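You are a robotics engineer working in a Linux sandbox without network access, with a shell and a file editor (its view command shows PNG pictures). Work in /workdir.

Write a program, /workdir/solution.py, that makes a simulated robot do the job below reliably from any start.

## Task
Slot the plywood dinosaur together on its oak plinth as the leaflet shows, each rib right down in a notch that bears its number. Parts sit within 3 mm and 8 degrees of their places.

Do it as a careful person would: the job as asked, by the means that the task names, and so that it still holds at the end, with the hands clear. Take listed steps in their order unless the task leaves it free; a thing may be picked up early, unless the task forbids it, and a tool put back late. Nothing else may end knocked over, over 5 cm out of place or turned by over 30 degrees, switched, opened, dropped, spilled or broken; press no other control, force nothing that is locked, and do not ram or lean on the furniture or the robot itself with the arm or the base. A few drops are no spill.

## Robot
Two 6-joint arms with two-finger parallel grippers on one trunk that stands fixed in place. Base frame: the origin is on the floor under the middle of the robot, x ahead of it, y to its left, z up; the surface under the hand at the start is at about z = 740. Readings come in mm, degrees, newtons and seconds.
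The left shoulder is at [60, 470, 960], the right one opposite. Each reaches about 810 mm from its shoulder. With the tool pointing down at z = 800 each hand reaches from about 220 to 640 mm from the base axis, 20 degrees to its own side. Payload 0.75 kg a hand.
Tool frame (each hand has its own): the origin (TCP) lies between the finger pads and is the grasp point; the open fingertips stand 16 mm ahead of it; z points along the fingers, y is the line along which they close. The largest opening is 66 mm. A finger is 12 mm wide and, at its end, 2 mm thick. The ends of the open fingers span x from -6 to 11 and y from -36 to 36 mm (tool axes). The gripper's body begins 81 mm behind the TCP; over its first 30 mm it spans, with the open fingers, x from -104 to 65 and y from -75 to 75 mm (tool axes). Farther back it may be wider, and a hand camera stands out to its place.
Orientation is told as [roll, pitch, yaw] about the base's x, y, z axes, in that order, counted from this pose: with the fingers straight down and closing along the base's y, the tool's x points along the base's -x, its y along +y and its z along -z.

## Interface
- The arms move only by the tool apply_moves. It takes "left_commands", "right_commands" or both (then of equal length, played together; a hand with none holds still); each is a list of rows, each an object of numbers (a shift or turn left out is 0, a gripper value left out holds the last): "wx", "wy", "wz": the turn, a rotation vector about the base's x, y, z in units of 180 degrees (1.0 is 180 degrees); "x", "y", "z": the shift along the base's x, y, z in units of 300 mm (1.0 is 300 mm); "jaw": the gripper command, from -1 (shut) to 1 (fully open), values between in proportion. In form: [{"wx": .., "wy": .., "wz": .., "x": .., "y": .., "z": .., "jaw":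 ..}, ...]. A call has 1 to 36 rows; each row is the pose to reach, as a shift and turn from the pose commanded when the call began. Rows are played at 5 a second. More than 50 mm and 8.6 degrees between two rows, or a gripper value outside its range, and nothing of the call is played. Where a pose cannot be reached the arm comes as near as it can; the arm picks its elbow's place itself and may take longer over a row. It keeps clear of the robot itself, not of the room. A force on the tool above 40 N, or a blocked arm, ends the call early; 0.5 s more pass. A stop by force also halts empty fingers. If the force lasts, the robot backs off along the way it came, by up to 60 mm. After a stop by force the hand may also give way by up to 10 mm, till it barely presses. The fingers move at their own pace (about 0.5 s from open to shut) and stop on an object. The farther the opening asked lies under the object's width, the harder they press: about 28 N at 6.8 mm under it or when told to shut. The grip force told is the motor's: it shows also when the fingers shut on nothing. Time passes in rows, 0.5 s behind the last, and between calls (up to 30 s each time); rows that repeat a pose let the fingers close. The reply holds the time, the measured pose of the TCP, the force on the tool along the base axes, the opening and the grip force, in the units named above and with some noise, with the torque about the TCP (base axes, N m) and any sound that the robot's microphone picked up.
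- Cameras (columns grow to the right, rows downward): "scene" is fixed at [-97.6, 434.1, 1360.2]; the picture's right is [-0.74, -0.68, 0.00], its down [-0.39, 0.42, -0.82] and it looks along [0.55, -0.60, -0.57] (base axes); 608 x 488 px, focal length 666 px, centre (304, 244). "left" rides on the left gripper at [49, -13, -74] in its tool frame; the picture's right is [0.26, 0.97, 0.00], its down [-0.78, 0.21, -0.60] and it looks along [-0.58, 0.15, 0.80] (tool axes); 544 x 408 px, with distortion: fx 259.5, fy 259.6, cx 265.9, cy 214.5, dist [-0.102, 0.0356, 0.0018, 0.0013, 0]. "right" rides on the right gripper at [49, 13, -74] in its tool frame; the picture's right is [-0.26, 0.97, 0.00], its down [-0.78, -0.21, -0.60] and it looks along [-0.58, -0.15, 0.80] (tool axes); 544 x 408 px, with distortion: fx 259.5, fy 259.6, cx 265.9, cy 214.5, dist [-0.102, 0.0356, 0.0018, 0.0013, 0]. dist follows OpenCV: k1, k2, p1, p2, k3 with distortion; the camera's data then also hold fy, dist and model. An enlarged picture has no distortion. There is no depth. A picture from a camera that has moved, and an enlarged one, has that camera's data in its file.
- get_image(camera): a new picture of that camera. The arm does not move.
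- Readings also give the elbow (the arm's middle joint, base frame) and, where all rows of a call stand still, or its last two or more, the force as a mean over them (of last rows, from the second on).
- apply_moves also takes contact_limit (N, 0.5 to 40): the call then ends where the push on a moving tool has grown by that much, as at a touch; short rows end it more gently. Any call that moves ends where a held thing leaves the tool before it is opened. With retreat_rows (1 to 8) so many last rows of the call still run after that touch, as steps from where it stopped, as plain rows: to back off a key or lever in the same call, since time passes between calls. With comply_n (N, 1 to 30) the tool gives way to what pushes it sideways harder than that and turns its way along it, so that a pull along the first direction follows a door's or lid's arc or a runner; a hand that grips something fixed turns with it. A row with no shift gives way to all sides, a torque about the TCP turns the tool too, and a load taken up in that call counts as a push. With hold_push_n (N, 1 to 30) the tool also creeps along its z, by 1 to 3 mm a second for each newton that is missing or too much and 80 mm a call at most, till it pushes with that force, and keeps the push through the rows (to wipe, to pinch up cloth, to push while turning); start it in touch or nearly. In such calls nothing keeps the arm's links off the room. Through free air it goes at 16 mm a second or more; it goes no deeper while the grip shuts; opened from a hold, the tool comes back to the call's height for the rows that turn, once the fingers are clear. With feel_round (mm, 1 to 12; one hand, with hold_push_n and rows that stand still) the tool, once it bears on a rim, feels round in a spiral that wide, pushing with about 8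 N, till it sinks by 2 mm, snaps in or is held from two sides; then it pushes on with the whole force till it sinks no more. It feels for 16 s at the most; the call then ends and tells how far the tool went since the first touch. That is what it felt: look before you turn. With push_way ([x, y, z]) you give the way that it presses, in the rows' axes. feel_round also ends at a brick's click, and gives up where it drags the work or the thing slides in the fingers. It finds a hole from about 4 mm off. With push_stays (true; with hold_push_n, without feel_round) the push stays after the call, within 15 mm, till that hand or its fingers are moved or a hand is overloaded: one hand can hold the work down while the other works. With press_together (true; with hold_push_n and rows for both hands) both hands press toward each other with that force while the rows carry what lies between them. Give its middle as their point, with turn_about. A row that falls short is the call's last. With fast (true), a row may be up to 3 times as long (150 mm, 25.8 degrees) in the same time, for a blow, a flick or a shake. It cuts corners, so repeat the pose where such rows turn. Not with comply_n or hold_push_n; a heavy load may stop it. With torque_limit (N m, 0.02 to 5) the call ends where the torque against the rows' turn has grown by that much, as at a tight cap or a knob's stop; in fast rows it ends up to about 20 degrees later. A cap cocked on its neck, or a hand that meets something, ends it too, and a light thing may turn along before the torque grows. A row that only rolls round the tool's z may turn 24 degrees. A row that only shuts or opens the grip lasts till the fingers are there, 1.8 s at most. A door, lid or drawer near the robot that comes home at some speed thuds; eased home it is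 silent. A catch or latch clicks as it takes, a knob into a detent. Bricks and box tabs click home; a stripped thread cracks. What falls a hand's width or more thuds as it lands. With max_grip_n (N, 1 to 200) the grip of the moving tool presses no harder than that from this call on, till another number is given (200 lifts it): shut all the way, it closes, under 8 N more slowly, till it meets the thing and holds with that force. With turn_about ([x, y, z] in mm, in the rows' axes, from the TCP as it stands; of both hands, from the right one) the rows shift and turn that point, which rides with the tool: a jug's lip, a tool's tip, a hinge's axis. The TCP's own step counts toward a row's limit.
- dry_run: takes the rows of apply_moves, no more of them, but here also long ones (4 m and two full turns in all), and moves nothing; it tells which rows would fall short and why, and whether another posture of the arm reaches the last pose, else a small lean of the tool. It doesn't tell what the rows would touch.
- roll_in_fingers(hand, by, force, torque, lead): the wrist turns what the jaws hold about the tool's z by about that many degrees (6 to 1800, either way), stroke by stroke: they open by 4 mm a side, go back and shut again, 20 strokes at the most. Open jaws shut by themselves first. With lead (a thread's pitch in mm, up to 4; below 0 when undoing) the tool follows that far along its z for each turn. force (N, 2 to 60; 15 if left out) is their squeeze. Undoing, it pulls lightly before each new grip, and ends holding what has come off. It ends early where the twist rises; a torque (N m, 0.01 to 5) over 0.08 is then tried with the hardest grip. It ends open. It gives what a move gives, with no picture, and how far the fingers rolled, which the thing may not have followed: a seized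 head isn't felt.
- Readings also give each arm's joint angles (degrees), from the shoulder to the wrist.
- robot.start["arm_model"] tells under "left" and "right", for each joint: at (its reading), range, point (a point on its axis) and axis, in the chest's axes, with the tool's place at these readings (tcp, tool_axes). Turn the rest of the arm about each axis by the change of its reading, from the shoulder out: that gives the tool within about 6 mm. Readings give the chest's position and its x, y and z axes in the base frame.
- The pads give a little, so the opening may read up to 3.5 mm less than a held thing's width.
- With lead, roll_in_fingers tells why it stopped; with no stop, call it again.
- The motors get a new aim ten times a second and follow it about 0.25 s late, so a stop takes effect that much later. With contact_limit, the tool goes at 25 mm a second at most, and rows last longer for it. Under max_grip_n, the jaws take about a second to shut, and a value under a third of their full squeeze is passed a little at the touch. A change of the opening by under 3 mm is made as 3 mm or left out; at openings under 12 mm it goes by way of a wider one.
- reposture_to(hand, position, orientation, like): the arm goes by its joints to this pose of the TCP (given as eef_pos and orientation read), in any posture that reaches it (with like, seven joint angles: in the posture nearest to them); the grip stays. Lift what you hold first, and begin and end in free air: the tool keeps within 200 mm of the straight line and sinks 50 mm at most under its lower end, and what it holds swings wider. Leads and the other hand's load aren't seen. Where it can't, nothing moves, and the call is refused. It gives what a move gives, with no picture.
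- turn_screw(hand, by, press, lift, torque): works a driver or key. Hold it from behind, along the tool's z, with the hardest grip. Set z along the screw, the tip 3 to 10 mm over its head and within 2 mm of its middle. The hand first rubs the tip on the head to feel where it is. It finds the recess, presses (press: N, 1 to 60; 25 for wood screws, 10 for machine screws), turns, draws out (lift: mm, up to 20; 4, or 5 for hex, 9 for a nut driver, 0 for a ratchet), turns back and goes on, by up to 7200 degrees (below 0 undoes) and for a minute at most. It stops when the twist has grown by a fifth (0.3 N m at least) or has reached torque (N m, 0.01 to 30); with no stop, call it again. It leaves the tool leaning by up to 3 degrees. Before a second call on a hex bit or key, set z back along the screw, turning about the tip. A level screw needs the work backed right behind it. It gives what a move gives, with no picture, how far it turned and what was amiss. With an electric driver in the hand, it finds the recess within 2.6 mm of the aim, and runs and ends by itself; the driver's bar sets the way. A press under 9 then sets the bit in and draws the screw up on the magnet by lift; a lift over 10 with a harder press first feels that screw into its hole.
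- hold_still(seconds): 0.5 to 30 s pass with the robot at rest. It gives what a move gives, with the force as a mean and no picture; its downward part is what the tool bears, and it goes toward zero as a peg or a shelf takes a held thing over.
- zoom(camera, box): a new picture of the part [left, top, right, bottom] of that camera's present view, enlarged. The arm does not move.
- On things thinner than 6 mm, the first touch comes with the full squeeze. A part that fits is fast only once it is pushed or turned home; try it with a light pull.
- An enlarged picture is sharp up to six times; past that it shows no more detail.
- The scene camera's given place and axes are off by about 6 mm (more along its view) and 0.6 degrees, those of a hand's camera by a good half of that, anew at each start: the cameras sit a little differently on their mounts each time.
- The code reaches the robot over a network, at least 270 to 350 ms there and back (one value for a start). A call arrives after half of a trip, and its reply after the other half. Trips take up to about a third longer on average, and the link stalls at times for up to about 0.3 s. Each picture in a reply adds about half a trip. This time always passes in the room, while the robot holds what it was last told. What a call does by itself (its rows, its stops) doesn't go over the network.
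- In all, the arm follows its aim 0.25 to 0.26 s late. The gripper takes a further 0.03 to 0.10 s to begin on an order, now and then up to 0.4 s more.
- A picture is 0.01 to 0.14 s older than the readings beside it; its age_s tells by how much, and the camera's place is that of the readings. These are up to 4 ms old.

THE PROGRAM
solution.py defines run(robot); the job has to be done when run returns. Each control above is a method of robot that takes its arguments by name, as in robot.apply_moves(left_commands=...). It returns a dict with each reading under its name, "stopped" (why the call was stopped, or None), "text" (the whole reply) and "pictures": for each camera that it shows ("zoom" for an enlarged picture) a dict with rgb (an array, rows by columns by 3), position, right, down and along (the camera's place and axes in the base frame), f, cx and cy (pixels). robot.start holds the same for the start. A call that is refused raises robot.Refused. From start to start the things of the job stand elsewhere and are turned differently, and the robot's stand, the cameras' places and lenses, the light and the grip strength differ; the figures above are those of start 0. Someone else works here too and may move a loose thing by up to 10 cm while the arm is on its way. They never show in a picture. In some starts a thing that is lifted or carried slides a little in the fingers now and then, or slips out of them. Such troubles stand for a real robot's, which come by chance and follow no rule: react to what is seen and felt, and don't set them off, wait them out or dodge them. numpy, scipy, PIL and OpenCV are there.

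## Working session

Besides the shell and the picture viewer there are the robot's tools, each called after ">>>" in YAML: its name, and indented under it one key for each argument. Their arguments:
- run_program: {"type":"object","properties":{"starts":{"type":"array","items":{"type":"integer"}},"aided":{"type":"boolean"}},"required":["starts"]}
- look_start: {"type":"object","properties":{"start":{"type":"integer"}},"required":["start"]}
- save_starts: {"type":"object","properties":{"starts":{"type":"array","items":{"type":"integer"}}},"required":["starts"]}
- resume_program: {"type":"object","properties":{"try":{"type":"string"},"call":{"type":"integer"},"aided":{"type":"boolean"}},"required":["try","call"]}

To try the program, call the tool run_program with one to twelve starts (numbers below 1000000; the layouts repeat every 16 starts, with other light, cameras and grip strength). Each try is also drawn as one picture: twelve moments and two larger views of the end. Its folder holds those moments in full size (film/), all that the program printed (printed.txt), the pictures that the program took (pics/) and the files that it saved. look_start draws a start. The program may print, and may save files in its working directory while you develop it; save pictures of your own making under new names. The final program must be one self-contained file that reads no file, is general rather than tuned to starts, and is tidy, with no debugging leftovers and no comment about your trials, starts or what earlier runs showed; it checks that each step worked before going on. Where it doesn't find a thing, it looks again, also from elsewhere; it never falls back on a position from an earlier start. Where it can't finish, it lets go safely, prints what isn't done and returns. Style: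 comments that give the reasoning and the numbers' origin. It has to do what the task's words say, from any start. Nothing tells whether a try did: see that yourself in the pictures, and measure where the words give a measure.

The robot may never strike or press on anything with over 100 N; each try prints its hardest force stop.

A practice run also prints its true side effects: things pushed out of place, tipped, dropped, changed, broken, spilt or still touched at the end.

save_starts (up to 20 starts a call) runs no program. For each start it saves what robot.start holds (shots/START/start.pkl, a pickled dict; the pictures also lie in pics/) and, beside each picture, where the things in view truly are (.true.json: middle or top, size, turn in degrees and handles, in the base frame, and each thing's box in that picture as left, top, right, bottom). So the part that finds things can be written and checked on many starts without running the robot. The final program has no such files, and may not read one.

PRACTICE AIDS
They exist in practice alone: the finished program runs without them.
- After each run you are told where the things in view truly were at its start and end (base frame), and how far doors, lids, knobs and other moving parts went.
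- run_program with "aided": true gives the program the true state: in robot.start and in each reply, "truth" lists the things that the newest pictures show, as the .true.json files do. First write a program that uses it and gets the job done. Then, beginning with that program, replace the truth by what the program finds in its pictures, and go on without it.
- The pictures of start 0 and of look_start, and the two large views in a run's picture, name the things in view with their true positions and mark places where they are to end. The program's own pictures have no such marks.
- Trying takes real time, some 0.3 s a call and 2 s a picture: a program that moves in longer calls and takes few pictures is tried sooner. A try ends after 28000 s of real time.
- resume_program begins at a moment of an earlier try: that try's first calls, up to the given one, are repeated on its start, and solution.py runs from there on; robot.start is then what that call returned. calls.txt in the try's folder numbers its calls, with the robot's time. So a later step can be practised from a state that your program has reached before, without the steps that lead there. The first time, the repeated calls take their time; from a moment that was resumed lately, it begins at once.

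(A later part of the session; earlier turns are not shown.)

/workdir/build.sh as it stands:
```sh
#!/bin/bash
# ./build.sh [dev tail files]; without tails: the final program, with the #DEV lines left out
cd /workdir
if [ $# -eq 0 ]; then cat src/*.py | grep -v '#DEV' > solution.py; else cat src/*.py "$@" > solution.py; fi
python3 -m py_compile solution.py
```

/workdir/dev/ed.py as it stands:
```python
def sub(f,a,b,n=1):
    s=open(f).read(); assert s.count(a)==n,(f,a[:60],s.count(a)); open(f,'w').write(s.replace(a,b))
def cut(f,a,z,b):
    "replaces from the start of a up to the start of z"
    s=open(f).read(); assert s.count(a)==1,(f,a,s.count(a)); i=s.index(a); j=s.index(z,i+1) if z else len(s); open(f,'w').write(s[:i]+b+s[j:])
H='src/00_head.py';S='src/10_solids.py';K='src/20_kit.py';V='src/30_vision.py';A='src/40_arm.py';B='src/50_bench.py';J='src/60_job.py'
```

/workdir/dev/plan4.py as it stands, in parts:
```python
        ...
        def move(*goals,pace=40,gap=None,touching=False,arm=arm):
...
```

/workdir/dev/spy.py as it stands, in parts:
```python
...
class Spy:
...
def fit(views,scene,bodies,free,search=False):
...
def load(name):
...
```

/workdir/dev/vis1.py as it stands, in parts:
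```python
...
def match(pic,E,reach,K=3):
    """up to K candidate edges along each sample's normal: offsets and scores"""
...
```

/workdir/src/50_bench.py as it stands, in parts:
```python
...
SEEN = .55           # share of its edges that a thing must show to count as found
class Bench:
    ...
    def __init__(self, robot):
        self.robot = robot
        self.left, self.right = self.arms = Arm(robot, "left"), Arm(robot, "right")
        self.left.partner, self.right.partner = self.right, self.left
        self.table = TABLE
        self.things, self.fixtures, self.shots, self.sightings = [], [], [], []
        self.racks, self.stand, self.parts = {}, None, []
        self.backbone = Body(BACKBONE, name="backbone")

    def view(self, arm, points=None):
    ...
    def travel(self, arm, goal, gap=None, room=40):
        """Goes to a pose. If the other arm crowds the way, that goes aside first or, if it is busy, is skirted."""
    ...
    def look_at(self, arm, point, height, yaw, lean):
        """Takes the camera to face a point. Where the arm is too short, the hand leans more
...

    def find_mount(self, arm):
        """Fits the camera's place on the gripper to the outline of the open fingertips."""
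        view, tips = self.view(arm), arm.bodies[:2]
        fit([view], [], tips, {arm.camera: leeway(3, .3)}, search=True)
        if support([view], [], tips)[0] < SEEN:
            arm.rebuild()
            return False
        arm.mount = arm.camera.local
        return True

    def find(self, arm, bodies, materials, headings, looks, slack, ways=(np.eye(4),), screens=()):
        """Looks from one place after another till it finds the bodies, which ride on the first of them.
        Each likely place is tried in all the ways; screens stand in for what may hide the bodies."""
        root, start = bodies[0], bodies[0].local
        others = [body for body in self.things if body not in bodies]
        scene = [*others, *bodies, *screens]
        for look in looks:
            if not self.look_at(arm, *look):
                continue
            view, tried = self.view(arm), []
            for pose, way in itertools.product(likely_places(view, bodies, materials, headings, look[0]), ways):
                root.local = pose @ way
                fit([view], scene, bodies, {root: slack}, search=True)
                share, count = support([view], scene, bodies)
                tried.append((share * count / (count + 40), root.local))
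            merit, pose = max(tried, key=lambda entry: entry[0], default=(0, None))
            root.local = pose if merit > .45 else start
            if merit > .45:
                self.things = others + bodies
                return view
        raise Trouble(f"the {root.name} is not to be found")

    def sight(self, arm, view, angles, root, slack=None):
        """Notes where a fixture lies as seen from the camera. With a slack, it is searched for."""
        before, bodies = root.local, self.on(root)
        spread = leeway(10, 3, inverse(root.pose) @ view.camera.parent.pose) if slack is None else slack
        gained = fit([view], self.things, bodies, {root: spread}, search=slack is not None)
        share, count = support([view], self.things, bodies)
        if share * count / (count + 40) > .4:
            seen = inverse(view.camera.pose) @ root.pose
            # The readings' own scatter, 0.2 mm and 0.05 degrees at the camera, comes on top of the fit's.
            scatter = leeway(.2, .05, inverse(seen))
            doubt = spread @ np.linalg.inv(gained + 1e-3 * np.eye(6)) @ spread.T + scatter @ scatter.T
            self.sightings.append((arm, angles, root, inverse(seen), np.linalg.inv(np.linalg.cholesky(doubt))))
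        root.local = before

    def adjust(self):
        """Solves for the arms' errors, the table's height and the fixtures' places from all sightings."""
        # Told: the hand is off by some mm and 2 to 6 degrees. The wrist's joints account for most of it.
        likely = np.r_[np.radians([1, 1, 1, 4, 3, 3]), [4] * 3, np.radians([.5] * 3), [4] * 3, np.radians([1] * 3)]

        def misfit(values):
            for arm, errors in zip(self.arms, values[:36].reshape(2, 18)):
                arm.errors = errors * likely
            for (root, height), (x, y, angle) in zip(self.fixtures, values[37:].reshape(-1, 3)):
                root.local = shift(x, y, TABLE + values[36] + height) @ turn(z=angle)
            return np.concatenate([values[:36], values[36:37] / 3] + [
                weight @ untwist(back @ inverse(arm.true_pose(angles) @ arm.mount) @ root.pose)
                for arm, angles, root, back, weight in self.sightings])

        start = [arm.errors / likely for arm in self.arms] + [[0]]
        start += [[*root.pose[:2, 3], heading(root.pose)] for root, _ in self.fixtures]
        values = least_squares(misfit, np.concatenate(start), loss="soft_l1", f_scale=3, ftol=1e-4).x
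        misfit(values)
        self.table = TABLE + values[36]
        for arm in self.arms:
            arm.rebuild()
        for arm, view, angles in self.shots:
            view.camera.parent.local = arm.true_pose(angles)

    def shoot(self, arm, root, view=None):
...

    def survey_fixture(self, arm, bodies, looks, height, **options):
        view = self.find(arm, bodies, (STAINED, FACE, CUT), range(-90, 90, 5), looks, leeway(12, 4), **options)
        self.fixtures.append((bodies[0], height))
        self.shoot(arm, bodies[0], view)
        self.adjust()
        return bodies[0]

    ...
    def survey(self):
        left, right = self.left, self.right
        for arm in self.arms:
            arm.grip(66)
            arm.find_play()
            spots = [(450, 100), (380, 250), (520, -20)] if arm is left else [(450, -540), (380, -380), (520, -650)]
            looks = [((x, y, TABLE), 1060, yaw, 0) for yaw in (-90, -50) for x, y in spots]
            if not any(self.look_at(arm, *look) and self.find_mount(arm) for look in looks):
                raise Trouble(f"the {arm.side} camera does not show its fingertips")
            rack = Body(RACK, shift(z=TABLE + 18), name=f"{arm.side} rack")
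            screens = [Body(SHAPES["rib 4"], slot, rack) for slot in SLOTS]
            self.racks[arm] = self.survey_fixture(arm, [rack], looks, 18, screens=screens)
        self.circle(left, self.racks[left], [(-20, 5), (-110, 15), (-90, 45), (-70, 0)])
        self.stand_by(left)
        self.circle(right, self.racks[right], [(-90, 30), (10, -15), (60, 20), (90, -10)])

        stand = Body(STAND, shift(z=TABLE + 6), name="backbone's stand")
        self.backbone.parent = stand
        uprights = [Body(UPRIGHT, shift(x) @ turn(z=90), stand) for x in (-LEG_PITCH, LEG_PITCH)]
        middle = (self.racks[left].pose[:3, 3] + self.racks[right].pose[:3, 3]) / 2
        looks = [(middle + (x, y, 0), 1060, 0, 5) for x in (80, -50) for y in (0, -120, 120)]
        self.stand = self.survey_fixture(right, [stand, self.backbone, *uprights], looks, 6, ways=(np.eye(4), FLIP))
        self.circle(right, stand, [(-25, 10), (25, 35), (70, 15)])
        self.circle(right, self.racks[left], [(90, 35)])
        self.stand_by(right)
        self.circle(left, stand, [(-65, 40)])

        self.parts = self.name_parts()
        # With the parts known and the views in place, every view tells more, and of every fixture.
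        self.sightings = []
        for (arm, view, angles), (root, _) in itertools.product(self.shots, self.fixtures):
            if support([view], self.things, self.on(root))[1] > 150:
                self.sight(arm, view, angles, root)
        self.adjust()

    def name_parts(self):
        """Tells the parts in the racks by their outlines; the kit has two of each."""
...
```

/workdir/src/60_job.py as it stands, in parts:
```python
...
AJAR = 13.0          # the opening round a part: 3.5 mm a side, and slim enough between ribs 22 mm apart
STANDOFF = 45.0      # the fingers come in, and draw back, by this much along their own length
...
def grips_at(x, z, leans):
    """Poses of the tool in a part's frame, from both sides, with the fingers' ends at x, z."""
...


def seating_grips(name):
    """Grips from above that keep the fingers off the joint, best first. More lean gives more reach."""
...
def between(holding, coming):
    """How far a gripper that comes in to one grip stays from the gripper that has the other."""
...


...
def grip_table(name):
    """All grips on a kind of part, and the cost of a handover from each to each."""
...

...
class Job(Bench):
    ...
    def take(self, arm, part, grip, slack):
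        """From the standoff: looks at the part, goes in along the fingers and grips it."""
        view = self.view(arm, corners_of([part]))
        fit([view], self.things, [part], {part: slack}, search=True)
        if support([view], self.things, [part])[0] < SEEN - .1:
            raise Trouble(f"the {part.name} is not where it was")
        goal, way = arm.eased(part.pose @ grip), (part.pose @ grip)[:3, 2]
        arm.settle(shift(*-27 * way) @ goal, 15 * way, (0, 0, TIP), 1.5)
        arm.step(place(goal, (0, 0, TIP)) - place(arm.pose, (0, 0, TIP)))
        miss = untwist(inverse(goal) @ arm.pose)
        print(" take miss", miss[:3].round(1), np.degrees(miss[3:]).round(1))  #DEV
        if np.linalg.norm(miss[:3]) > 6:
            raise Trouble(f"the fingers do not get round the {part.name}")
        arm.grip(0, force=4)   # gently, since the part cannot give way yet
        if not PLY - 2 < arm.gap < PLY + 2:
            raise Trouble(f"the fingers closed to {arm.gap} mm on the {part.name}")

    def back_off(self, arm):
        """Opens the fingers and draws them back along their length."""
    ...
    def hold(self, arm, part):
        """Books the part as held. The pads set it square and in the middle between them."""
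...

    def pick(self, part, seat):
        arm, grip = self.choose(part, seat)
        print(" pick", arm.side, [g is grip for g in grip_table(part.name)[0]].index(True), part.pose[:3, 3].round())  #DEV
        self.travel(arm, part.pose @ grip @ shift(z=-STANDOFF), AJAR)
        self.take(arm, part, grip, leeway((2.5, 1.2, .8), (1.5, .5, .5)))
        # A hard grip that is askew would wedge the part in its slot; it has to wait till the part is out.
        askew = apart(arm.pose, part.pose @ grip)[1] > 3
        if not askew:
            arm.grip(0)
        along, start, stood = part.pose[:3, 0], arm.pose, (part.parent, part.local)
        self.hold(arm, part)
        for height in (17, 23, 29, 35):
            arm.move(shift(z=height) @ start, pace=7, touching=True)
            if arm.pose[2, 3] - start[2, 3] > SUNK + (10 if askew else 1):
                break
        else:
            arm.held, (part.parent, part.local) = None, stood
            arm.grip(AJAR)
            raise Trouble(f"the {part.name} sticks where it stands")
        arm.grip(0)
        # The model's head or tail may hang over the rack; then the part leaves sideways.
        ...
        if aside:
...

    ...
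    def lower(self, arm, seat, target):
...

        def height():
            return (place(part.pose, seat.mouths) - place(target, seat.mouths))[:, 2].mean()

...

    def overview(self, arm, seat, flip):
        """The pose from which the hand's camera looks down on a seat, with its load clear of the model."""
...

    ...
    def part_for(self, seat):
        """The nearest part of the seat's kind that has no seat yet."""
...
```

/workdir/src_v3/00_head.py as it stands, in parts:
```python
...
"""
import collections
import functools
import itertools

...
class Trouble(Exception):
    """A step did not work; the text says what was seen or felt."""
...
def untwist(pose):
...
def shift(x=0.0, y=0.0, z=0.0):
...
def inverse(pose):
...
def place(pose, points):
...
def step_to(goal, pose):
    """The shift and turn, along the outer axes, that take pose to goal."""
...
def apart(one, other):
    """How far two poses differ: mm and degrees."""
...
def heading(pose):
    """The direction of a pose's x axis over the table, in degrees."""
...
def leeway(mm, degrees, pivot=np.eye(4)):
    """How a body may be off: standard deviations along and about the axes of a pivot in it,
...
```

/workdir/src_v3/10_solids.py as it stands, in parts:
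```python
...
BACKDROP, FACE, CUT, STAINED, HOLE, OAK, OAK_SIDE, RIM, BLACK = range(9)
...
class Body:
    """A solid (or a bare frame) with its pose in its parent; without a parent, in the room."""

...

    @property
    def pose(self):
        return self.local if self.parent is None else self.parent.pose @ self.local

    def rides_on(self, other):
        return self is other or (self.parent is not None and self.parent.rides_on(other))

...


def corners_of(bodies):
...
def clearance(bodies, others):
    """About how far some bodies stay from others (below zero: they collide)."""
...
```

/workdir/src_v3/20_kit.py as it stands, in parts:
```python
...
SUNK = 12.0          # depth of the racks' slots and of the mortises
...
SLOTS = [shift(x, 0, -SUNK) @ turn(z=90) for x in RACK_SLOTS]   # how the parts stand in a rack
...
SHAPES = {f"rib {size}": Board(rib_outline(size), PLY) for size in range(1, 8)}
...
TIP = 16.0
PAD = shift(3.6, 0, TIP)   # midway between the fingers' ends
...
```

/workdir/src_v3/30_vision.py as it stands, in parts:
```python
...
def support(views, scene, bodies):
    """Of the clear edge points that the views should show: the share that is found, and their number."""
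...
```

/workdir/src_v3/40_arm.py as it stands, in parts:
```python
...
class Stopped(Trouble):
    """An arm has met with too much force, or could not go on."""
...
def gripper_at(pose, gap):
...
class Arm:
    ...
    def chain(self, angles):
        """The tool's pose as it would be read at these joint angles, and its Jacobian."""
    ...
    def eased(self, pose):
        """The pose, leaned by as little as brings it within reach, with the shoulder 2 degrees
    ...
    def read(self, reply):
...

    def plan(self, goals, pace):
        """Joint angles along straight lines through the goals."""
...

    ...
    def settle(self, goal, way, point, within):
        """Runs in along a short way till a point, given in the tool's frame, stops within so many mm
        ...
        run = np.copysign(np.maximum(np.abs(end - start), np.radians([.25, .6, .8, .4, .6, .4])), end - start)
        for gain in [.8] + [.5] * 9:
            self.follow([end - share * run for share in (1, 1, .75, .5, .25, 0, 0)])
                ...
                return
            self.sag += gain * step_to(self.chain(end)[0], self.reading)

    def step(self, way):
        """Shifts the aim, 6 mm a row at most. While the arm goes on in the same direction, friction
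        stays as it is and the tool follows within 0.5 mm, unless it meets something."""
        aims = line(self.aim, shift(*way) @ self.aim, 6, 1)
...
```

View /tmp/o.jpg

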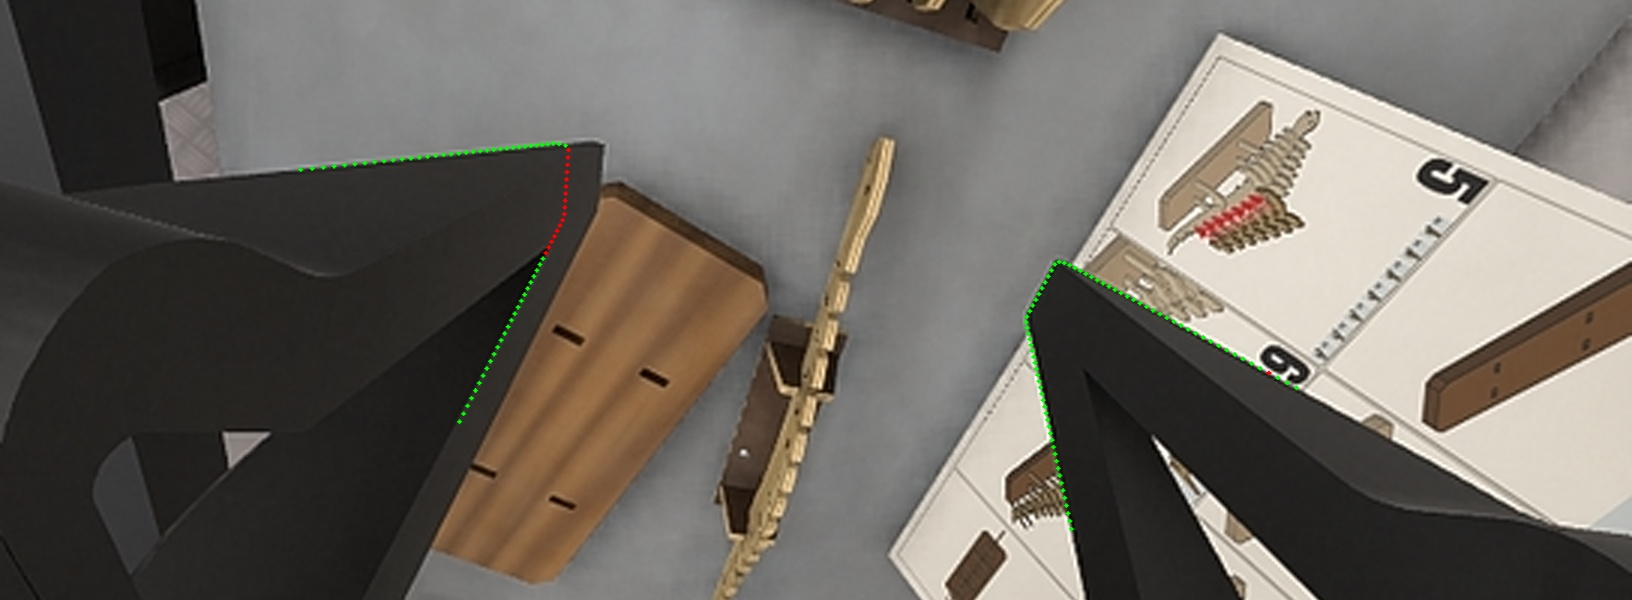

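```bash
cd /workdir; cat > dev/an22.py <<'EOF'
import re,glob,sys,numpy as np
np.set_printoptions(precision=2,suppress=True,linewidth=200)
rows=[];sett=[]
for f in sum([glob.glob(p+'/log.txt') for p in sys.argv[1:]],[]):
    name=''
    for l in open(f):
        if l.startswith('=== seat'): name=l[9:].strip()
        m=re.match(r'^((?: \d+\.\d)+)\s+(\[|take)',l)
        if m: sett.append((f,name,[float(x) for x in m[1].split()],m[2]))
        if ' debt ' in l:
            pts=np.array([[float(x) for x in p.split()] for p in re.findall(r'\[([^\]]*)\]',l.split('debt')[0])]); debt=float(l.split('debt')[1].split()[0])
            rows.append((f[5:-8],name,pts,debt,m and m[1]))
D=[]
for f,name,pts,debt,s in rows:
    if 'rib' in name or 'spike' in name:
        k=np.argmax(pts[:,2]<(15.5 if 'rib' in name else 25)); D.append(np.abs(pts[k,:2]))
        if max(D[-1])>1.25 or debt>2 or pts[-1,2]>1.5: print(f,name,s,pts[[0,k,-1]].tolist(),debt)
D=np.array(D); print(len(D),np.percentile(D,[50,80,90,95,99],axis=0).T)
print('runs',np.bincount([len(s[2]) for s in sett if s[3]=='[']),np.bincount([len(s[2]) for s in sett if s[3]!='[']))
print([(s[0][5:-8],s[2]) for s in sett if len(s[2])>2 and max(s[2][2:])>4])
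EOF
python3 dev/an22.py 'runs/038*' 'runs/035*' 'runs/033*'
```

```text
038_start118 10 rib 1  0.5 [[0.1, 0.8, 21.9], [0.3, 1.3, 14.4], [0.6, 2.6, 0.3]] 0.6
038_start118 12 rib 3  1.5 1.6 1.0 0.3 [[-0.8, 0.5, 21.8], [-1.3, 0.6, 14.2], [0.1, 2.3, 0.0]] 1.2
038_start117 3 rib 1  2.4 1.4 1.8 0.6 [[-0.4, -0.4, 22.3], [0.2, -1.3, 15.1], [-0.4, -1.7, -0.4]] 1.4
038_start117 4 rib 2  6.2 1.6 0.5 [[-0.2, -1.1, 22.5], [-0.6, -1.5, 14.5], [-0.9, -2.0, -0.7]] -0.2
038_start117 6 rib 4  5.9 0.5 [[0.4, -0.0, 23.0], [1.3, 0.6, 14.4], [1.4, 1.2, 0.2]] 0.1
038_start121 4 rib 2  0.7 [[1.0, -0.3, 21.5], [1.5, -0.3, 14.2], [1.4, -1.0, 0.3]] 1.5
038_start121 12 rib 3  1.7 0.9 1.5 1.3 [[-0.5, -1.1, 22.6], [0.4, -1.8, 14.5], [0.5, -2.7, 0.5]] -0.4
038_start125 9 rib 7  1.6 [[0.0, 0.6, 23.0], [-0.1, 1.5, 14.4], [0.3, 2.4, 0.6]] 2.0
038_start125 10 rib 1  0.6 [[0.1, -0.4, 21.1], [1.4, -0.9, 13.3], [0.7, -1.5, -0.2]] 0.5
038_start125 11 rib 2  0.9 1.7 0.9 0.3 [[-0.5, 0.7, 21.9], [-0.0, 1.4, 14.1], [-0.6, 2.2, -0.4]] -0.1
038_start125 17 spike  0.3 [[-0.0, 0.9, 30.8], [0.4, 1.5, 22.5], [0.7, 3.1, 0.1]] -0.3
038_start125 18 spike  0.9 0.3 [[-0.8, 1.1, 30.7], [-0.6, 1.3, 22.7], [0.4, 3.1, -0.4]] -0.0
038_start127 4 rib 2  2.1 0.6 [[0.2, 0.2, 22.3], [-0.4, -1.3, 13.9], [0.7, -0.3, -0.3]] 0.6
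038_start127 5 rib 3  4.7 1.3 [[-1.3, -2.1, 21.1], [-1.1, -3.4, 13.4], [-1.3, -1.2, 8.0]] 7.1
038_start127 5 rib 3  3.3 3.1 1.6 0.5 [[-0.4, 0.1, 23.6], [-0.8, 0.6, 15.0], [-0.8, 0.6, 15.0]] 5.0
038_start127 5 rib 3  2.3 1.2 1.1 1.3 2.4 0.6 [[-0.5, -0.3, 22.5], [-1.1, -0.0, 12.1], [-1.1, -1.0, 1.3]] 3.4
038_start127 7 rib 5  1.6 0.7 [[0.5, 0.3, 21.8], [1.3, -0.5, 14.7], [3.2, 2.1, 14.5]] 8.7
038_start127 7 rib 5  1.9 1.6 0.8 0.7 [[0.9, -0.0, 21.7], [0.6, -0.8, 10.2], [3.1, 1.8, 5.4]] 7.3
038_start127 7 rib 5  2.6 1.1 [[0.7, 1.0, 22.0], [1.1, 0.7, 14.9], [3.4, 1.7, 5.4]] 8.4
038_start120 4 rib 2  1.1 [[-1.2, 0.9, 21.1], [-0.8, 1.4, 13.1], [1.0, 2.4, 6.8]] 5.7
038_start120 10 rib 1  0.6 [[-0.8, -0.5, 21.6], [-1.9, -1.5, 12.8], [0.5, -1.5, 1.9]] 4.4
038_start124 14 rib 5  1.9 1.4 [[-0.2, 0.0, 22.3], [-0.2, 0.1, 13.9], [1.3, 0.6, 1.7]] 2.8
038_start124 15 rib 6  0.9 1.0 [[0.0, -0.7, 22.2], [0.4, -1.5, 13.9], [0.5, -0.8, 0.7]] -0.5
038_start124 17 spike  1.7 1.0 [[-0.3, -0.7, 30.7], [-1.3, -1.3, 22.8], [0.3, -0.3, -0.0]] 0.1
038_start126 9 rib 7  1.4 0.9 0.4 [[0.0, 0.4, 22.9], [0.5, 0.4, 14.8], [0.8, -0.0, 1.1]] 2.8
038_start126 14 rib 5  1.4 [[0.5, -0.8, 21.2], [0.6, -1.4, 13.6], [1.1, -1.3, 0.2]] 1.4
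038_start126 15 rib 6  0.9 0.8 [[0.1, -1.1, 21.6], [0.1, -1.3, 14.4], [0.2, -1.6, 0.6]] 0.7
038_start112 6 rib 4  1.3 0.9 0.3 [[1.3, -0.5, 22.7], [1.6, -0.5, 14.7], [1.5, -0.6, -0.4]] 0.3
038_start112 8 rib 6  3.4 0.5 [[-0.4, -0.1, 22.3], [1.5, -0.9, 13.8], [1.3, -1.6, 0.0]] 0.6
038_start112 12 rib 3  0.7 [[-0.1, -0.6, 21.2], [-0.2, -0.9, 14.7], [2.8, 1.6, 3.9]] 5.9
038_start112 12 rib 3  5.3 0.9 1.2 [[0.6, 0.5, 22.6], [0.2, -0.3, 14.7], [3.0, 2.4, 4.9]] 5.6
038_start112 12 rib 3  4.2 0.6 [[0.2, -0.3, 21.9], [0.2, -0.4, 14.4], [2.3, 1.4, 3.6]] 5.9
038_start112 17 spike  1.7 1.0 0.5 [[-0.5, -0.9, 31.5], [-1.4, -1.2, 22.2], [0.5, -0.4, -0.1]] 0.6
038_start115 3 rib 1  5.4 0.8 1.0 [[-0.4, -0.2, 22.7], [-1.4, 0.3, 15.1], [-0.9, -0.4, -0.2]] 1.9
035_start111 10 rib 1  0.7 [[-0.5, -1.1, 22.7], [-0.1, -1.3, 14.3], [-0.2, -2.2, -0.5]] -0.7
035_start111 12 rib 3  1.9 1.7 [[0.0, -0.8, 24.1], [0.1, 0.0, 15.3], [-0.2, -0.3, 5.8]] 6.2
035_start111 16 rib 7  2.3 1.7 0.9 [[-0.5, 0.3, 21.1], [-0.5, 0.6, 13.5], [-0.9, -0.5, 0.9]] 2.6
035_start101 10 rib 1  3.4 1.5 0.7 [[-0.1, -0.2, 21.9], [-1.5, 0.1, 12.5], [-0.5, -1.0, 0.0]] 0.3
035_start101 11 rib 2  2.4 0.5 [[0.3, 0.8, 21.6], [1.3, 0.7, 13.1], [1.3, 1.0, -0.5]] 0.2
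035_start101 12 rib 3  2.6 0.4 [[-0.5, 0.3, 22.2], [0.3, 0.3, 14.0], [-1.3, 0.9, 0.2]] 2.5
035_start101 14 rib 5  3.3 2.0 2.4 1.1 [[-0.0, -0.2, 24.4], [0.6, 0.2, 9.9], [-1.4, 3.7, 2.4]] 6.5
035_start100 9 rib 7  1.6 1.2 1.1 1.2 0.5 [[-0.7, -0.9, 21.4], [-0.3, -0.2, 14.3], [-0.2, -0.6, 0.8]] 2.4
035_start100 16 rib 7  1.1 1.9 1.4 0.9 1.0 [[0.4, 0.8, 21.5], [0.5, 1.3, 12.7], [0.3, 0.7, 0.4]] -0.8
035_start109 5 rib 3  1.9 0.7 [[-0.5, 0.5, 21.4], [-0.0, 1.9, 13.9], [-0.3, 2.9, -0.5]] -0.6
035_start109 6 rib 4  1.0 0.9 [[0.8, 0.9, 20.9], [0.3, 1.4, 13.4], [-0.1, 1.6, 0.5]] -0.6
035_start109 7 rib 5  0.8 [[-0.2, 1.2, 22.0], [-0.2, 1.7, 14.1], [-0.3, 2.5, -0.5]] -1.5
035_start109 10 rib 1  2.5 0.7 [[-0.3, 0.9, 21.3], [-0.6, 1.3, 13.4], [-1.0, 1.5, -0.0]] 0.9
035_start109 14 rib 5  1.4 1.6 0.8 [[-0.6, 0.8, 22.3], [-1.6, 0.7, 13.8], [-1.7, 1.3, -0.0]] -0.0
035_start103 4 rib 2  0.9 0.5 [[-0.7, 1.0, 21.2], [-1.2, 2.2, 13.6], [-2.0, 0.7, -0.0]] -0.3
035_start103 5 rib 3  0.9 1.8 1.0 1.2 0.8 [[0.1, 0.4, 22.9], [-1.3, -0.5, 14.0], [-1.2, 0.8, 0.2]] -0.4
035_start103 8 rib 6  1.2 [[-0.1, 0.7, 23.6], [-0.3, 1.5, 15.1], [-0.4, 2.3, 0.5]] 0.7
035_start103 9 rib 7  0.6 [[0.3, 1.5, 22.6], [-0.2, 1.4, 14.4], [0.5, 3.5, 0.9]] 2.0
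035_start103 10 rib 1  1.0 1.3 [[0.7, 0.1, 20.4], [1.2, -0.5, 13.5], [-1.6, -3.0, 0.2]] 3.4
035_start103 12 rib 3  1.4 0.4 [[1.2, -0.4, 21.8], [1.1, -1.3, 12.4], [0.3, -3.1, 0.1]] -0.7
035_start103 15 rib 6  1.0 [[-0.4, 1.1, 23.0], [0.1, 1.8, 15.1], [0.3, 1.8, 0.4]] 1.2
035_start103 17 spike  0.8 [[-0.8, -0.5, 30.5], [-1.8, -0.3, 22.3], [-0.9, 2.8, -0.7]] -1.8
035_start103 18 spike  0.7 [[-0.9, 1.2, 31.1], [-0.7, 2.0, 22.1], [0.1, 4.1, 0.2]] 0.2
035_start107 10 rib 1  1.5 0.7 [[-1.1, 0.3, 22.6], [-1.3, -0.3, 14.3], [-1.0, 0.2, -0.2]] 0.0
035_start107 13 rib 4  0.8 [[-0.4, 0.2, 22.0], [0.0, 0.8, 14.9], [1.3, 3.3, 4.0]] 5.6
035_start107 13 rib 4  5.7 0.7 [[0.3, 0.5, 21.5], [0.7, -0.0, 14.6], [1.0, 2.1, 4.2]] 5.9
035_start107 13 rib 4  3.5 1.9 1.2 1.0 [[-0.4, 0.2, 22.1], [-0.3, 0.4, 15.4], [1.0, 2.6, 3.9]] 5.2
035_start104 4 rib 2  2.0 0.9 [[0.0, 0.4, 22.3], [-1.5, -0.2, 14.1], [-1.3, 0.7, -0.6]] -1.5
035_start104 14 rib 5  1.4 0.3 [[-0.5, -0.4, 22.2], [-0.5, -1.6, 14.6], [-0.6, -1.7, 0.2]] 0.9
035_start106 8 rib 6  0.8 0.8 [[-0.3, -0.7, 22.3], [-0.7, -1.2, 13.7], [0.9, -0.6, 0.8]] 2.1
035_start106 9 rib 7  1.2 0.5 [[0.2, 0.1, 21.5], [1.1, -0.0, 14.4], [1.4, 0.6, 1.1]] 2.6
035_start106 16 rib 7  0.7 [[0.6, -0.0, 22.8], [0.0, 0.3, 15.0], [2.6, 0.8, 0.7]] 3.3
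035_start110 3 rib 1  1.7 0.8 [[0.4, 0.7, 20.7], [1.3, 0.5, 12.6], [-0.4, -0.9, 0.5]] -0.9
035_start110 6 rib 4  1.4 1.0 [[0.1, 0.7, 20.0], [0.2, 1.5, 13.4], [0.4, 2.0, 0.5]] -0.6
035_start110 8 rib 6  1.4 [[0.1, 0.9, 20.4], [0.1, 2.1, 13.4], [-0.7, 2.1, 0.5]] 1.1
035_start110 9 rib 7  0.4 [[1.3, 0.2, 22.9], [0.3, -1.1, 14.0], [1.0, -0.3, 0.8]] 2.4
035_start110 16 rib 7  1.8 [[1.2, 0.9, 23.0], [0.4, 0.6, 15.2], [-1.0, 0.6, 0.9]] 2.6
033_start4 11 rib 2  1.3 1.1 2.0 1.7 1.1 1.0 0.9 [[-0.6, -0.8, 22.3], [0.4, -1.5, 13.2], [0.7, -1.8, 0.2]] -2.6
033_start4 17 spike  0.7 [[0.9, -0.4, 31.5], [-0.8, -1.8, 23.7], [0.4, -1.2, -0.1]] 0.6
033_start5 6 rib 4  2.7 0.6 [[-0.3, 0.2, 23.8], [-0.4, 2.1, 13.0], [0.3, 2.1, 0.6]] 2.5
033_start11 4 rib 2  1.3 [[0.2, 0.6, 22.4], [0.0, 1.5, 14.3], [-0.0, -0.0, 0.3]] 0.0
033_start11 9 rib 7  1.4 0.9 0.7 [[-0.2, 0.2, 22.1], [-0.2, 0.0, 14.6], [0.3, 0.6, 0.7]] 3.0
033_start11 16 rib 7  0.7 [[0.5, -0.2, 22.9], [0.8, -0.1, 14.8], [0.9, 0.0, 0.5]] 2.4
033_start14 5 rib 3  5.4 2.1 1.3 [[-0.5, -0.3, 22.5], [-0.8, -1.2, 11.0], [-1.0, 0.1, 8.0]] 7.0
033_start14 5 rib 3  7.1 1.5 0.9 5.2 3.8 1.8 5.8 3.7 1.5 2.5 [[-0.2, -0.9, 20.1], [-0.6, -0.1, 10.4], [-0.3, -1.0, 1.0]] 2.8
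033_start7 3 rib 1  1.9 0.8 1.0 [[-0.5, 1.2, 22.4], [-1.4, 0.8, 14.2], [-1.7, 1.5, -0.2]] 0.8
033_start7 9 rib 7  0.6 [[-0.7, 0.2, 22.0], [-1.3, 0.7, 13.8], [0.0, 1.8, 1.0]] 2.6
033_start7 10 rib 1  1.0 [[1.0, -0.8, 22.5], [1.1, -2.7, 13.7], [-0.8, -4.3, 2.4]] 3.6
033_start7 13 rib 4  0.5 [[0.2, 0.9, 22.9], [0.2, 1.7, 14.3], [-0.5, 1.6, 0.6]] 0.0
033_start7 18 spike  0.6 [[-0.5, 0.9, 30.2], [-0.2, 1.5, 22.2], [0.8, 3.5, 0.6]] 0.5
033_start12 7 rib 5  1.6 [[0.4, -0.8, 23.6], [1.3, -0.4, 15.2], [0.1, -0.9, 0.5]] 0.7
033_start12 18 spike  1.2 0.6 [[0.4, -0.3, 30.4], [0.6, -2.1, 22.8], [0.7, -0.9, -0.3]] -0.1
033_start13 7 rib 5  1.4 [[-1.4, -0.2, 20.7], [-2.1, 0.4, 12.0], [-2.0, 1.3, 0.3]] -0.4
033_start13 10 rib 1  2.4 0.7 [[0.3, 0.9, 22.4], [0.2, 1.4, 14.0], [0.3, 2.9, -0.0]] -0.4
033_start13 11 rib 2  0.3 [[0.1, -0.4, 21.6], [0.1, -1.4, 13.7], [0.5, -1.9, 0.6]] 0.9
033_start13 14 rib 5  1.1 1.5 [[0.1, 0.0, 21.0], [-0.1, -1.5, 13.7], [-0.2, -2.0, -0.3]] 0.9
033_start13 17 spike  1.5 0.5 [[0.5, 1.1, 31.2], [0.1, 1.3, 22.9], [-0.0, 3.0, -0.1]] -0.4
033_start2 8 rib 6  1.5 1.3 0.2 [[0.6, 0.5, 22.3], [1.5, 0.3, 14.8], [0.5, 0.3, 0.4]] 0.2
033_start2 9 rib 7  0.4 [[0.4, 0.2, 22.6], [-0.6, -0.0, 15.0], [1.1, 0.2, 0.9]] 3.2
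033_start2 17 spike  1.4 1.3 [[-0.3, -0.2, 30.3], [-0.3, -0.4, 23.0], [0.9, -1.0, -0.4]] 2.2
033_start6 8 rib 6  0.8 [[-1.0, 0.5, 22.3], [-0.6, 1.9, 13.9], [-0.8, 1.7, 0.3]] 0.6
033_start6 12 rib 3  0.8 [[-0.1, 1.2, 20.9], [-0.7, 1.5, 14.5], [-0.1, 2.9, -0.0]] 0.3
033_start6 15 rib 6  1.1 1.1 2.0 0.7 [[-1.3, -0.2, 21.6], [-1.3, 0.3, 13.3], [-0.5, 1.1, 0.2]] 0.1
033_start6 18 spike  1.1 1.4 1.1 0.7 [[0.2, 0.8, 31.4], [-0.4, 1.3, 23.3], [0.4, 3.1, 0.2]] 0.3
033_start10 12 rib 3  2.1 1.6 2.3 0.8 [[-0.7, -0.6, 22.3], [-1.5, -0.7, 13.8], [-0.7, -1.4, 0.1]] -0.8
033_start10 14 rib 5  1.0 0.9 [[0.8, 1.2, 22.0], [0.1, 1.5, 13.9], [0.1, 1.9, -0.6]] 0.9
033_start10 16 rib 7  1.0 1.5 1.5 0.5 [[-0.2, 1.4, 22.1], [0.3, 1.7, 14.3], [0.0, 1.3, 0.2]] 1.4
494 [[0.4  0.8  1.   1.3  1.51]
 [0.5  1.   1.2  1.5  2.1 ]]
runs [  0 201 214 100  44  17  13   5   5   3   7] [  0 383 288  57  14   8   0   0   0   0  11]
[('035_start105', [149.8, 143.3, 72.1, 89.3, 91.5, 91.7, 91.8, 91.9, 91.9, 91.9]), ('035_start105', [105.6, 105.5, 154.1, 160.6, 160.6, 190.9, 211.5, 212.2, 212.1, 212.0]), ('035_start105', [217.7, 50.5, 54.5, 54.1, 53.6, 53.2, 55.6, 31.5, 31.3, 31.2]), ('035_start110', [1.3, 1.3, 9.3, 3.2, 2.9, 7.4, 5.1, 3.2, 2.0, 5.1]), ('033_start14', [7.1, 1.5, 0.9, 5.2, 3.8, 1.8, 5.8, 3.7, 1.5, 2.5]), ('033_start8', [46.0, 43.0, 30.4, 28.0, 22.8, 23.5, 24.0, 23.3, 20.0, 21.9]), ('033_start8', [22.2, 22.4, 23.0, 22.9, 23.2, 23.7, 23.3, 24.8, 22.6, 22.7]), ('033_start8', [24.9, 24.1, 23.6, 23.4, 23.5, 24.2, 20.5, 23.5, 22.5, 20.0]), ('033_start8', [20.9, 20.8, 20.8, 21.1, 22.7, 24.2, 22.2, 21.2, 21.1, 21.0]), ('033_start8', [20.0, 21.6, 20.5, 20.4, 21.4, 21.6, 23.3, 23.9, 21.6, 24.7]), ('033_start8', [22.4, 20.5, 20.4, 22.3, 21.4, 20.5, 20.3, 19.9, 18.7, 18.4]), ('033_start8', [25.7, 24.9, 26.1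, 24.8, 23.9, 21.5, 20.6, 20.5, 19.3, 19.0]), ('033_start8', [23.7, 23.7, 24.4, 24.2, 22.0, 22.0, 21.7, 21.3, 21.3, 22.2])]
```

```bash
cd /workdir; cat > /tmp/e.py <<'EOF'
exec(open('dev/ed.py').read())
sub(H,'import collections\n','import collections\nimport copy\n')
# --- survey
cut(B,'    def find_mount(self, arm):','    def find(self','''    def find_mount(self, arm):
        """Fits the camera's place on the gripper to the outline of the open fingertips.
        One background may mislead, so all the arm's views count."""
        shots, tips = [view for who, view, _ in self.shots if who is arm], arm.bodies[:2]
        views = [copy.copy(view) for view in shots]
        for view in views:
            view.camera, view.grippers = arm.camera, arm.bodies
        fit(views, [], tips, {arm.camera: leeway(3, .3)}, search=True)
        if support(views, [], tips)[0] < SEEN - .1:
            raise Trouble(f"the {arm.side} camera does not show its fingertips")
        arm.mount = arm.camera.local
        for view in shots:
            view.camera.local = arm.mount

''')
sub(B,''', ways=(np.eye(4),), screens=()):''',''', ways=(np.eye(4),)):''')
sub(B,'''        Each likely place is tried in all the ways; screens stand in for what may hide the bodies."""''','''        Each likely place is tried in all the ways."""''')
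sub(B,'scene = [*others, *bodies, *screens]','scene = others + bodies + self.screens')
sub(B,'''        gained = fit([view], self.things, bodies, {root: spread}, search=slack is not None)
        share, count = support([view], self.things, bodies)
''','''        gained = fit([view], self.things + self.screens, bodies, {root: spread}, search=slack is not None)
        share, count = support([view], self.things + self.screens, bodies)
''')
sub(B,'''        self.racks, self.stand, self.parts = {}, None, []
''','''        self.racks, self.stand, self.parts = {}, None, []
        self.screens = []   # stand in for the parts in the racks till those are told apart
''')
sub(B,'''            return np.concatenate([values[:36], values[36:37] / 3] + [''','''            # A fixture without a sighting just stays where it is.
            return np.concatenate([values[:36], values[36:37] / 3, (values - start)[37:] / 100] + [''')
sub(B,'''        start = [arm.errors / likely for arm in self.arms] + [[0]]
        start += [[*root.pose[:2, 3], heading(root.pose)] for root, _ in self.fixtures]
        values = least_squares(misfit, np.concatenate(start), loss''','''        start = np.concatenate([arm.errors / likely for arm in self.arms] + [[0]]
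                               + [[*root.pose[:2, 3], heading(root.pose)] for root, _ in self.fixtures])
        values = least_squares(misfit, start, loss''')
sub(B,'''    def survey_fixture(self, arm, bodies, looks, height, **options):
        view = self.find(arm, bodies, (STAINED, FACE, CUT), range(-90, 90, 5), looks, leeway(12, 4), **options)''','''    def survey_fixture(self, arm, bodies, looks, height, ways=(np.eye(4),)):
        view = self.find(arm, bodies, (STAINED, FACE, CUT), range(-90, 90, 5), looks, leeway(12, 4), ways)''')
sub(B,'''            if not any(self.look_at(arm, *look) and self.find_mount(arm) for look in looks):
                raise Trouble(f"the {arm.side} camera does not show its fingertips")
''','')
sub(B,'''            screens = [Body(SHAPES["rib 4"], slot, rack) for slot in SLOTS]
            self.racks[arm] = self.survey_fixture(arm, [rack], looks, 18, screens=screens)
''','''            self.screens += [Body(SHAPES["rib 4"], slot, rack) for slot in SLOTS]
            self.racks[arm] = self.survey_fixture(arm, [rack], looks, 18)
''')
sub(B,'''        self.parts = self.name_parts()
''','''        for arm in self.arms:
            self.find_mount(arm)
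        self.adjust()
        self.parts, self.screens = self.name_parts(), []
''')
# --- settle guard
sub(A,'''            self.sag += gain * step_to(self.chain(end)[0], self.reading)
''','''            self.sag += gain * step_to(self.chain(end)[0], self.reading)
            misses.append(np.linalg.norm(miss))
            if len(misses) > 2 and min(misses[-3:]) > 5:
                raise Stopped(f"something is in the {self.side} hand's way")
''')
sub(A,'''        for gain in [.8] + [.5] * 9:''','''        misses = []
        for gain in [.8] + [.5] * 9:''')
sub(A,'''    def plan(self, goals, pace):''','''    @property
    def tip(self):
        return place(self.pose, (0, 0, TIP))

    def plan(self, goals, pace):''')
# --- take
cut(J,'        arm.settle(shift(*-27 * way)','        arm.grip(0, force=4)','''        # The fingers are lined up where they would still clear the part by 5 mm if they were shut.
        back = next((back for back in range(10, 36, 2)
                     if clearance([Body(part.solid)], gripper_at(grip @ shift(z=-back), 0)[:2]) > 5), 36)
        arm.settle(shift(*-back * way) @ goal, 15 * way, (0, 0, TIP), 1.3)
        # The first step ends 8 mm past the edge, so a finger that meets it pushes with 12 N at most.
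        for left in (max(back - 13, 0), 0):
            spot = place(goal, (0, 0, TIP)) - left * way
            arm.step(spot - arm.tip)
            print(" take miss", back, ((arm.tip - spot) @ goal[:3, :3]).round(1), end="" if left else "\\n")  #DEV
            if np.linalg.norm(spot - arm.tip) > 5.5:
                raise Trouble(f"the fingers do not get round the {part.name}")
''')
sub(J,'''    def pick(self, part, seat):''','''    def draw_out(self, arm, rise):
        """Lifts the fingertips by so many mm, pulling with 20 N at most; tells whether they got there.
        A part that is pulled askew jams like a drawer, so each step steers back over the start."""
        start, aimed = arm.tip, 6
        arm.move(shift(z=aimed) @ arm.pose, touching=True)
        for _ in range(15):
            x, y, z = arm.tip - start
            print(" ", np.round([x, y, z], 1), end="\\n" if z > rise else "")  #DEV
            if z > rise:
                return True
            up = 5 * (aimed < z + 9)
            aimed += up
            arm.step((-.7 * x, -.7 * y, up))
        return False

    def pick(self, part, seat):''')
cut(J,'        along, start, stood =','            arm.held, (part.parent','''        along, stood = part.pose[:3, 0], (part.parent, part.local)
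        self.hold(arm, part)
        if not self.draw_out(arm, SUNK + (10 if askew else 2)):
''')
# --- lower
cut(J,'        def height():','    def overview(','''        def miss():
            return (place(part.pose, seat.mouths) - place(target, seat.mouths)).mean(0)

        arm.move(shift(z=seat.clear + 14) @ target @ grip, pace=10)
        mouth = place(part.local, seat.mouths.mean(0))
        arm.settle(shift(z=seat.clear) @ target @ grip, (0, 0, -12), mouth, seat.within)
        # The arm is soft, about 1.5 N a mm: it falls behind where the part meets something.
        # The last 2.5 mm get less of a push, since the backbone's ends would tip under it.
        x, y, height = miss()
        aimed = height
        while .7 < height < aimed + (5 if height > 2.5 else 2):
            down = np.clip(height, 1.5, 4)
            aimed -= down
            arm.step((-.7 * x, -.7 * y, -down))
            x, y, height = miss()
            print(" ", (place(inverse(target) @ part.pose, seat.mouths) - seat.mouths).mean(0).round(1), end="")  #DEV
        print(" debt %.1f" % (height - aimed), np.degrees(untwist(inverse(target) @ part.pose)[3:]).round(1))  #DEV
        return height

''')
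EOF
python3 /tmp/e.py; cat > dev/t15.py <<'EOF'
def run(robot):
    global SPY,DRAW
    SPY=robot=Spy(robot); t=_tm.time()
    b=load('/workdir/runs/038_start120/s0.pkl'); L,R=b.left,b.right; b.screens=[]
    for a in (L,R): a.read(robot.start)
    seat=b.seats[0]; part=b.part_for(seat); arm=L; G=grip_table(part.name)[0]
    for rank,force in ((9,200),(11,200),(9,10),(11,10),(9,4)):
        grip=G[rank]
        b.travel(arm, part.pose @ grip @ shift(z=-STANDOFF), AJAR)
        print('rank',rank,'force',force,'skew',np.degrees(untwist(inverse(part.pose@grip)@arm.eased(part.pose@grip))[3:]))
        b.take(arm, part, grip, leeway((2.5, 1.2, .8), (1.5, .5, .5)))
        p0=arm.pose; t0=arm.tip; arm.grip(0,force); print('gap',arm.gap,arm.tip-t0)
        stood=part.parent,part.local; b.hold(arm,part); ok=b.draw_out(arm,14); print(ok,arm.gap)
        v=b.view(arm,corners_of([part])); l=part.local; fit([v],b.things,[part],{part:leeway((3,.5,3),(2,8,2),inverse(part.local)@PAD)},True); part.local=l
        # back into the slot
        if ok:
            arm.settle(shift(z=14)@p0,(0,0,-6),(0,0,TIP),1)
            for k in range(4):
                d=t0-arm.tip; arm.step((.7*d[0],.7*d[1],max(d[2],-4)))
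        print('back',arm.tip-t0)
        arm.held=None; part.parent,part.local=stood; b.back_off(arm)
EOF
./build.sh dev/spy.py dev/t15.py
```

```text
(no output)
```

>>> resume_program:
  try: "038_start120"
  call: 48
  aided: true

```text
start 120: the program crashed; ended at 242 s after 54 calls; force stops 0; side effects: none; picture: runs/039_start120/film.png
truly, at the start (base frame, mm): oak plinth middle [429.0, -284.0, 751.0], turned -71.0 degrees; leg frame middle [635.0, 55.0, 796.0], turned 0.0 degrees; leg frame middle [635.0, -595.0, 796.0], turned 0.0 degrees; dinosaur backbone middle [615.0, -279.0, 785.0], turned -90.0 degrees; size one rib middle [425.0, 55.0, 778.0], turned 0.0 degrees; size two rib middle [395.0, -595.0, 783.0], turned 0.0 degrees; size three rib middle [515.0, 55.0, 787.0], turned 0.0 degrees; size four rib middle [485.0, -595.0, 792.0], turned 0.0 degrees; size five rib middle [485.0, 55.0, 796.0], turned 0.0 degrees; size six rib middle [605.0, -595.0, 801.0], turned 0.0 degrees; size seven rib middle [575.0, 55.0, 805.0], turned 0.0 degrees; size seven rib middle [545.0, -595.0, 805.0], turned 0.0 degrees; size six rib middle [605.0, 55.0, 801.0], turned 0.0 degrees; size five rib middle [575.0, -595.0, 796.0], turned 0.0 degrees; size four rib middle [545.0, 55.0, 792.0], turned 0.0 degrees; size three rib middle [515.0, -595.0, 787.0], turned 0.0 degrees
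truly, at the end (base frame, mm): oak plinth middle [429.0, -284.0, 751.0], turned -71.0 degrees; leg frame middle [622.0, 73.0, 805.0], turned 8.0 degrees; leg frame middle [635.0, -595.0, 796.0], turned 0.0 degrees; dinosaur backbone middle [615.0, -279.0, 785.0], turned -90.0 degrees; size one rib middle [425.0, 55.0, 778.0], turned 0.0 degrees; size two rib middle [395.0, -595.0, 783.0], turned 0.0 degrees; size three rib middle [515.0, 55.0, 787.0], turned 0.0 degrees; size four rib middle [485.0, -595.0, 792.0], turned 0.0 degrees; size five rib middle [485.0, 55.0, 796.0], turned 0.0 degrees; size six rib middle [605.0, -595.0, 801.0], turned 0.0 degrees; size seven rib middle [575.0, 55.0, 805.0], turned 0.0 degrees; size seven rib middle [545.0, -595.0, 805.0], turned 0.0 degrees; size six rib middle [602.0, 55.0, 801.0], turned 0.0 degrees; size five rib middle [575.0, -595.0, 796.0], turned 0.0 degrees; size four rib middle [545.0, 55.0, 792.0], turned 0.0 degrees; size three rib middle [515.0, -595.0, 787.0], turned 0.0 degrees
rank 9 force 200 skew [-8.5  -0.71 -0.03]
  fit1@50 take S | leg frame d=[-0.2  0.4  0.3] [ 0.1 -0.   0. ] sup 0.95/97
 1.3 take miss 20 [-0.  -0.9 -0.3] take miss 20 [-0.1  0.2  0.2]
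gap 6.3 [ 0.09 -0.1  -0.01]
  [-1.7  0.3  0.4]  [-3.   0.6  1.2]  [-0.5 -0.8  8.8]  [-0.1 -1.4 13. ]  [-1.1 -1.4 13.4]  [-1.9 -1.3 14.2]
True 6.1
  fit2@62 run S | leg frame d=[11.6  4.4 -5.8] [ 1.7 -9.  -6. ] sup 0.88/128
 2.5 1.6 1.8 1.9 1.6 1.0back [ 2.5  -0.96 14.65]
rank 11 force 200 skew [-10.     1.17  -0.07]
  fit3@76 take S | leg frame d=[ 1.5 -1.1  0. ] [-0.8 -0.  -0.5] sup 0.87/97
 3.1 2.3 1.9 take miss 20 [-0.3  0.4 -0.5] take miss 20 [ 0.8 -0.2  0.1]
gap 7.0 [ 0. -0. -0.]
  [-1.3 -0.7 -0.6]  [-1.9 -0.9  0.9]  [-2.6 -2.3  2.3]  [-3.2 -3.   3.3]  [-0.9 -4.3 12. ]  [ 0.  -1.  13.7]  [ 6.2  3.9 25.6]
True 5.4
  fit4@91 run S | leg frame d=[14.3 -0.9  3.5] [-0.7 -8.   0.5] sup 0.97/96
 2.6 1.8 1.4back [ 2.34  1.17 13.56]
rank 9 force 10 skew [-8.37 -0.58 -0.03]
  fit5@102 take S | leg frame d=[-0.5  2.3  0. ] [-3.4 -0.   0. ] sup 0.24/59
Traceback (most recent call last):
  File "solution.py", line 1790, in run
    b.take(arm, part, grip, leeway((2.5, 1.2, .8), (1.5, .5, .5)))
    ~~~~~~^^^^^^^^^^^^^^^^^^^^^^^^^^^^^^^^^^^^^^^^^^^^^^^^^^^^^^^^
  File "solution.py", line 1321, in take
    raise Trouble(f"the {part.name} is not where it was")
<run_path>.Trouble: the leg frame is not where it was
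```

```bash
cd /workdir; cat > /tmp/e.py <<'EOF'
exec(open('dev/ed.py').read())
sub(J,'''            up = 5 * (aimed < z + 9)
''','''            up = 5 * (aimed < z + (3 if np.hypot(x, y) > 1.2 else 9))
''')
EOF
python3 /tmp/e.py; cat > dev/t15.py <<'EOF'
def run(robot):
    global SPY,DRAW
    SPY=robot=Spy(robot); t=_tm.time()
    b=load('/workdir/runs/038_start120/s0.pkl'); L,R=b.left,b.right; b.screens=[]
    for a in (L,R): a.read(robot.start)
    seat=b.seats[0]; part=b.part_for(seat); arm=L
    for x,z,lean,force in ((-15,93,55,200),(-28,82,55,200),(-15,93,55,200),(-28,82,55,200),(-19,91,55,200),(-19,91,55,200)):
        grip=grips_at(x,z,(lean,))[1]
        b.travel(arm, part.pose @ grip @ shift(z=-STANDOFF), AJAR)
        print(x,z,lean,'force',force,'skew',np.degrees(untwist(inverse(part.pose@grip)@arm.eased(part.pose@grip))[3:]),[round(between(grip,g)) for g in seating_grips('leg frame')])
        b.take(arm, part, grip, leeway((2.5, 1.2, .8), (1.5, .5, .5)))
        p0=arm.pose; t0=arm.tip; g=arm.gap; arm.grip(0,force); print('gap',g,arm.gap,arm.tip-t0)
        stood=part.parent,part.local; P=part.pose; b.hold(arm,part); ok=b.draw_out(arm,22); print(ok,arm.gap)
        v=b.view(arm,corners_of([part])); l=part.local; fit([v],b.things,[part],{part:leeway((3,.5,3),(2,8,2),inverse(part.local)@PAD)},True)
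        if apart(l,part.local)[0]>5 or not ok: return
        # back into the slot
        back=shift(z=22)@p0
        arm.move(back,pace=7,touching=True); arm.settle(shift(z=16)@p0,(0,0,-6),(0,0,TIP),1)
        for k in range(5):
            d=t0-arm.tip; arm.step((.7*d[0],.7*d[1],max(d[2],-4)))
        print('back',arm.tip-t0)
        if arm.tip[2]-t0[2]>4: return
        arm.held=None; part.parent,part.local=stood; b.back_off(arm)
EOF
./build.sh dev/spy.py dev/t15.py
```

```text
(no output)
```

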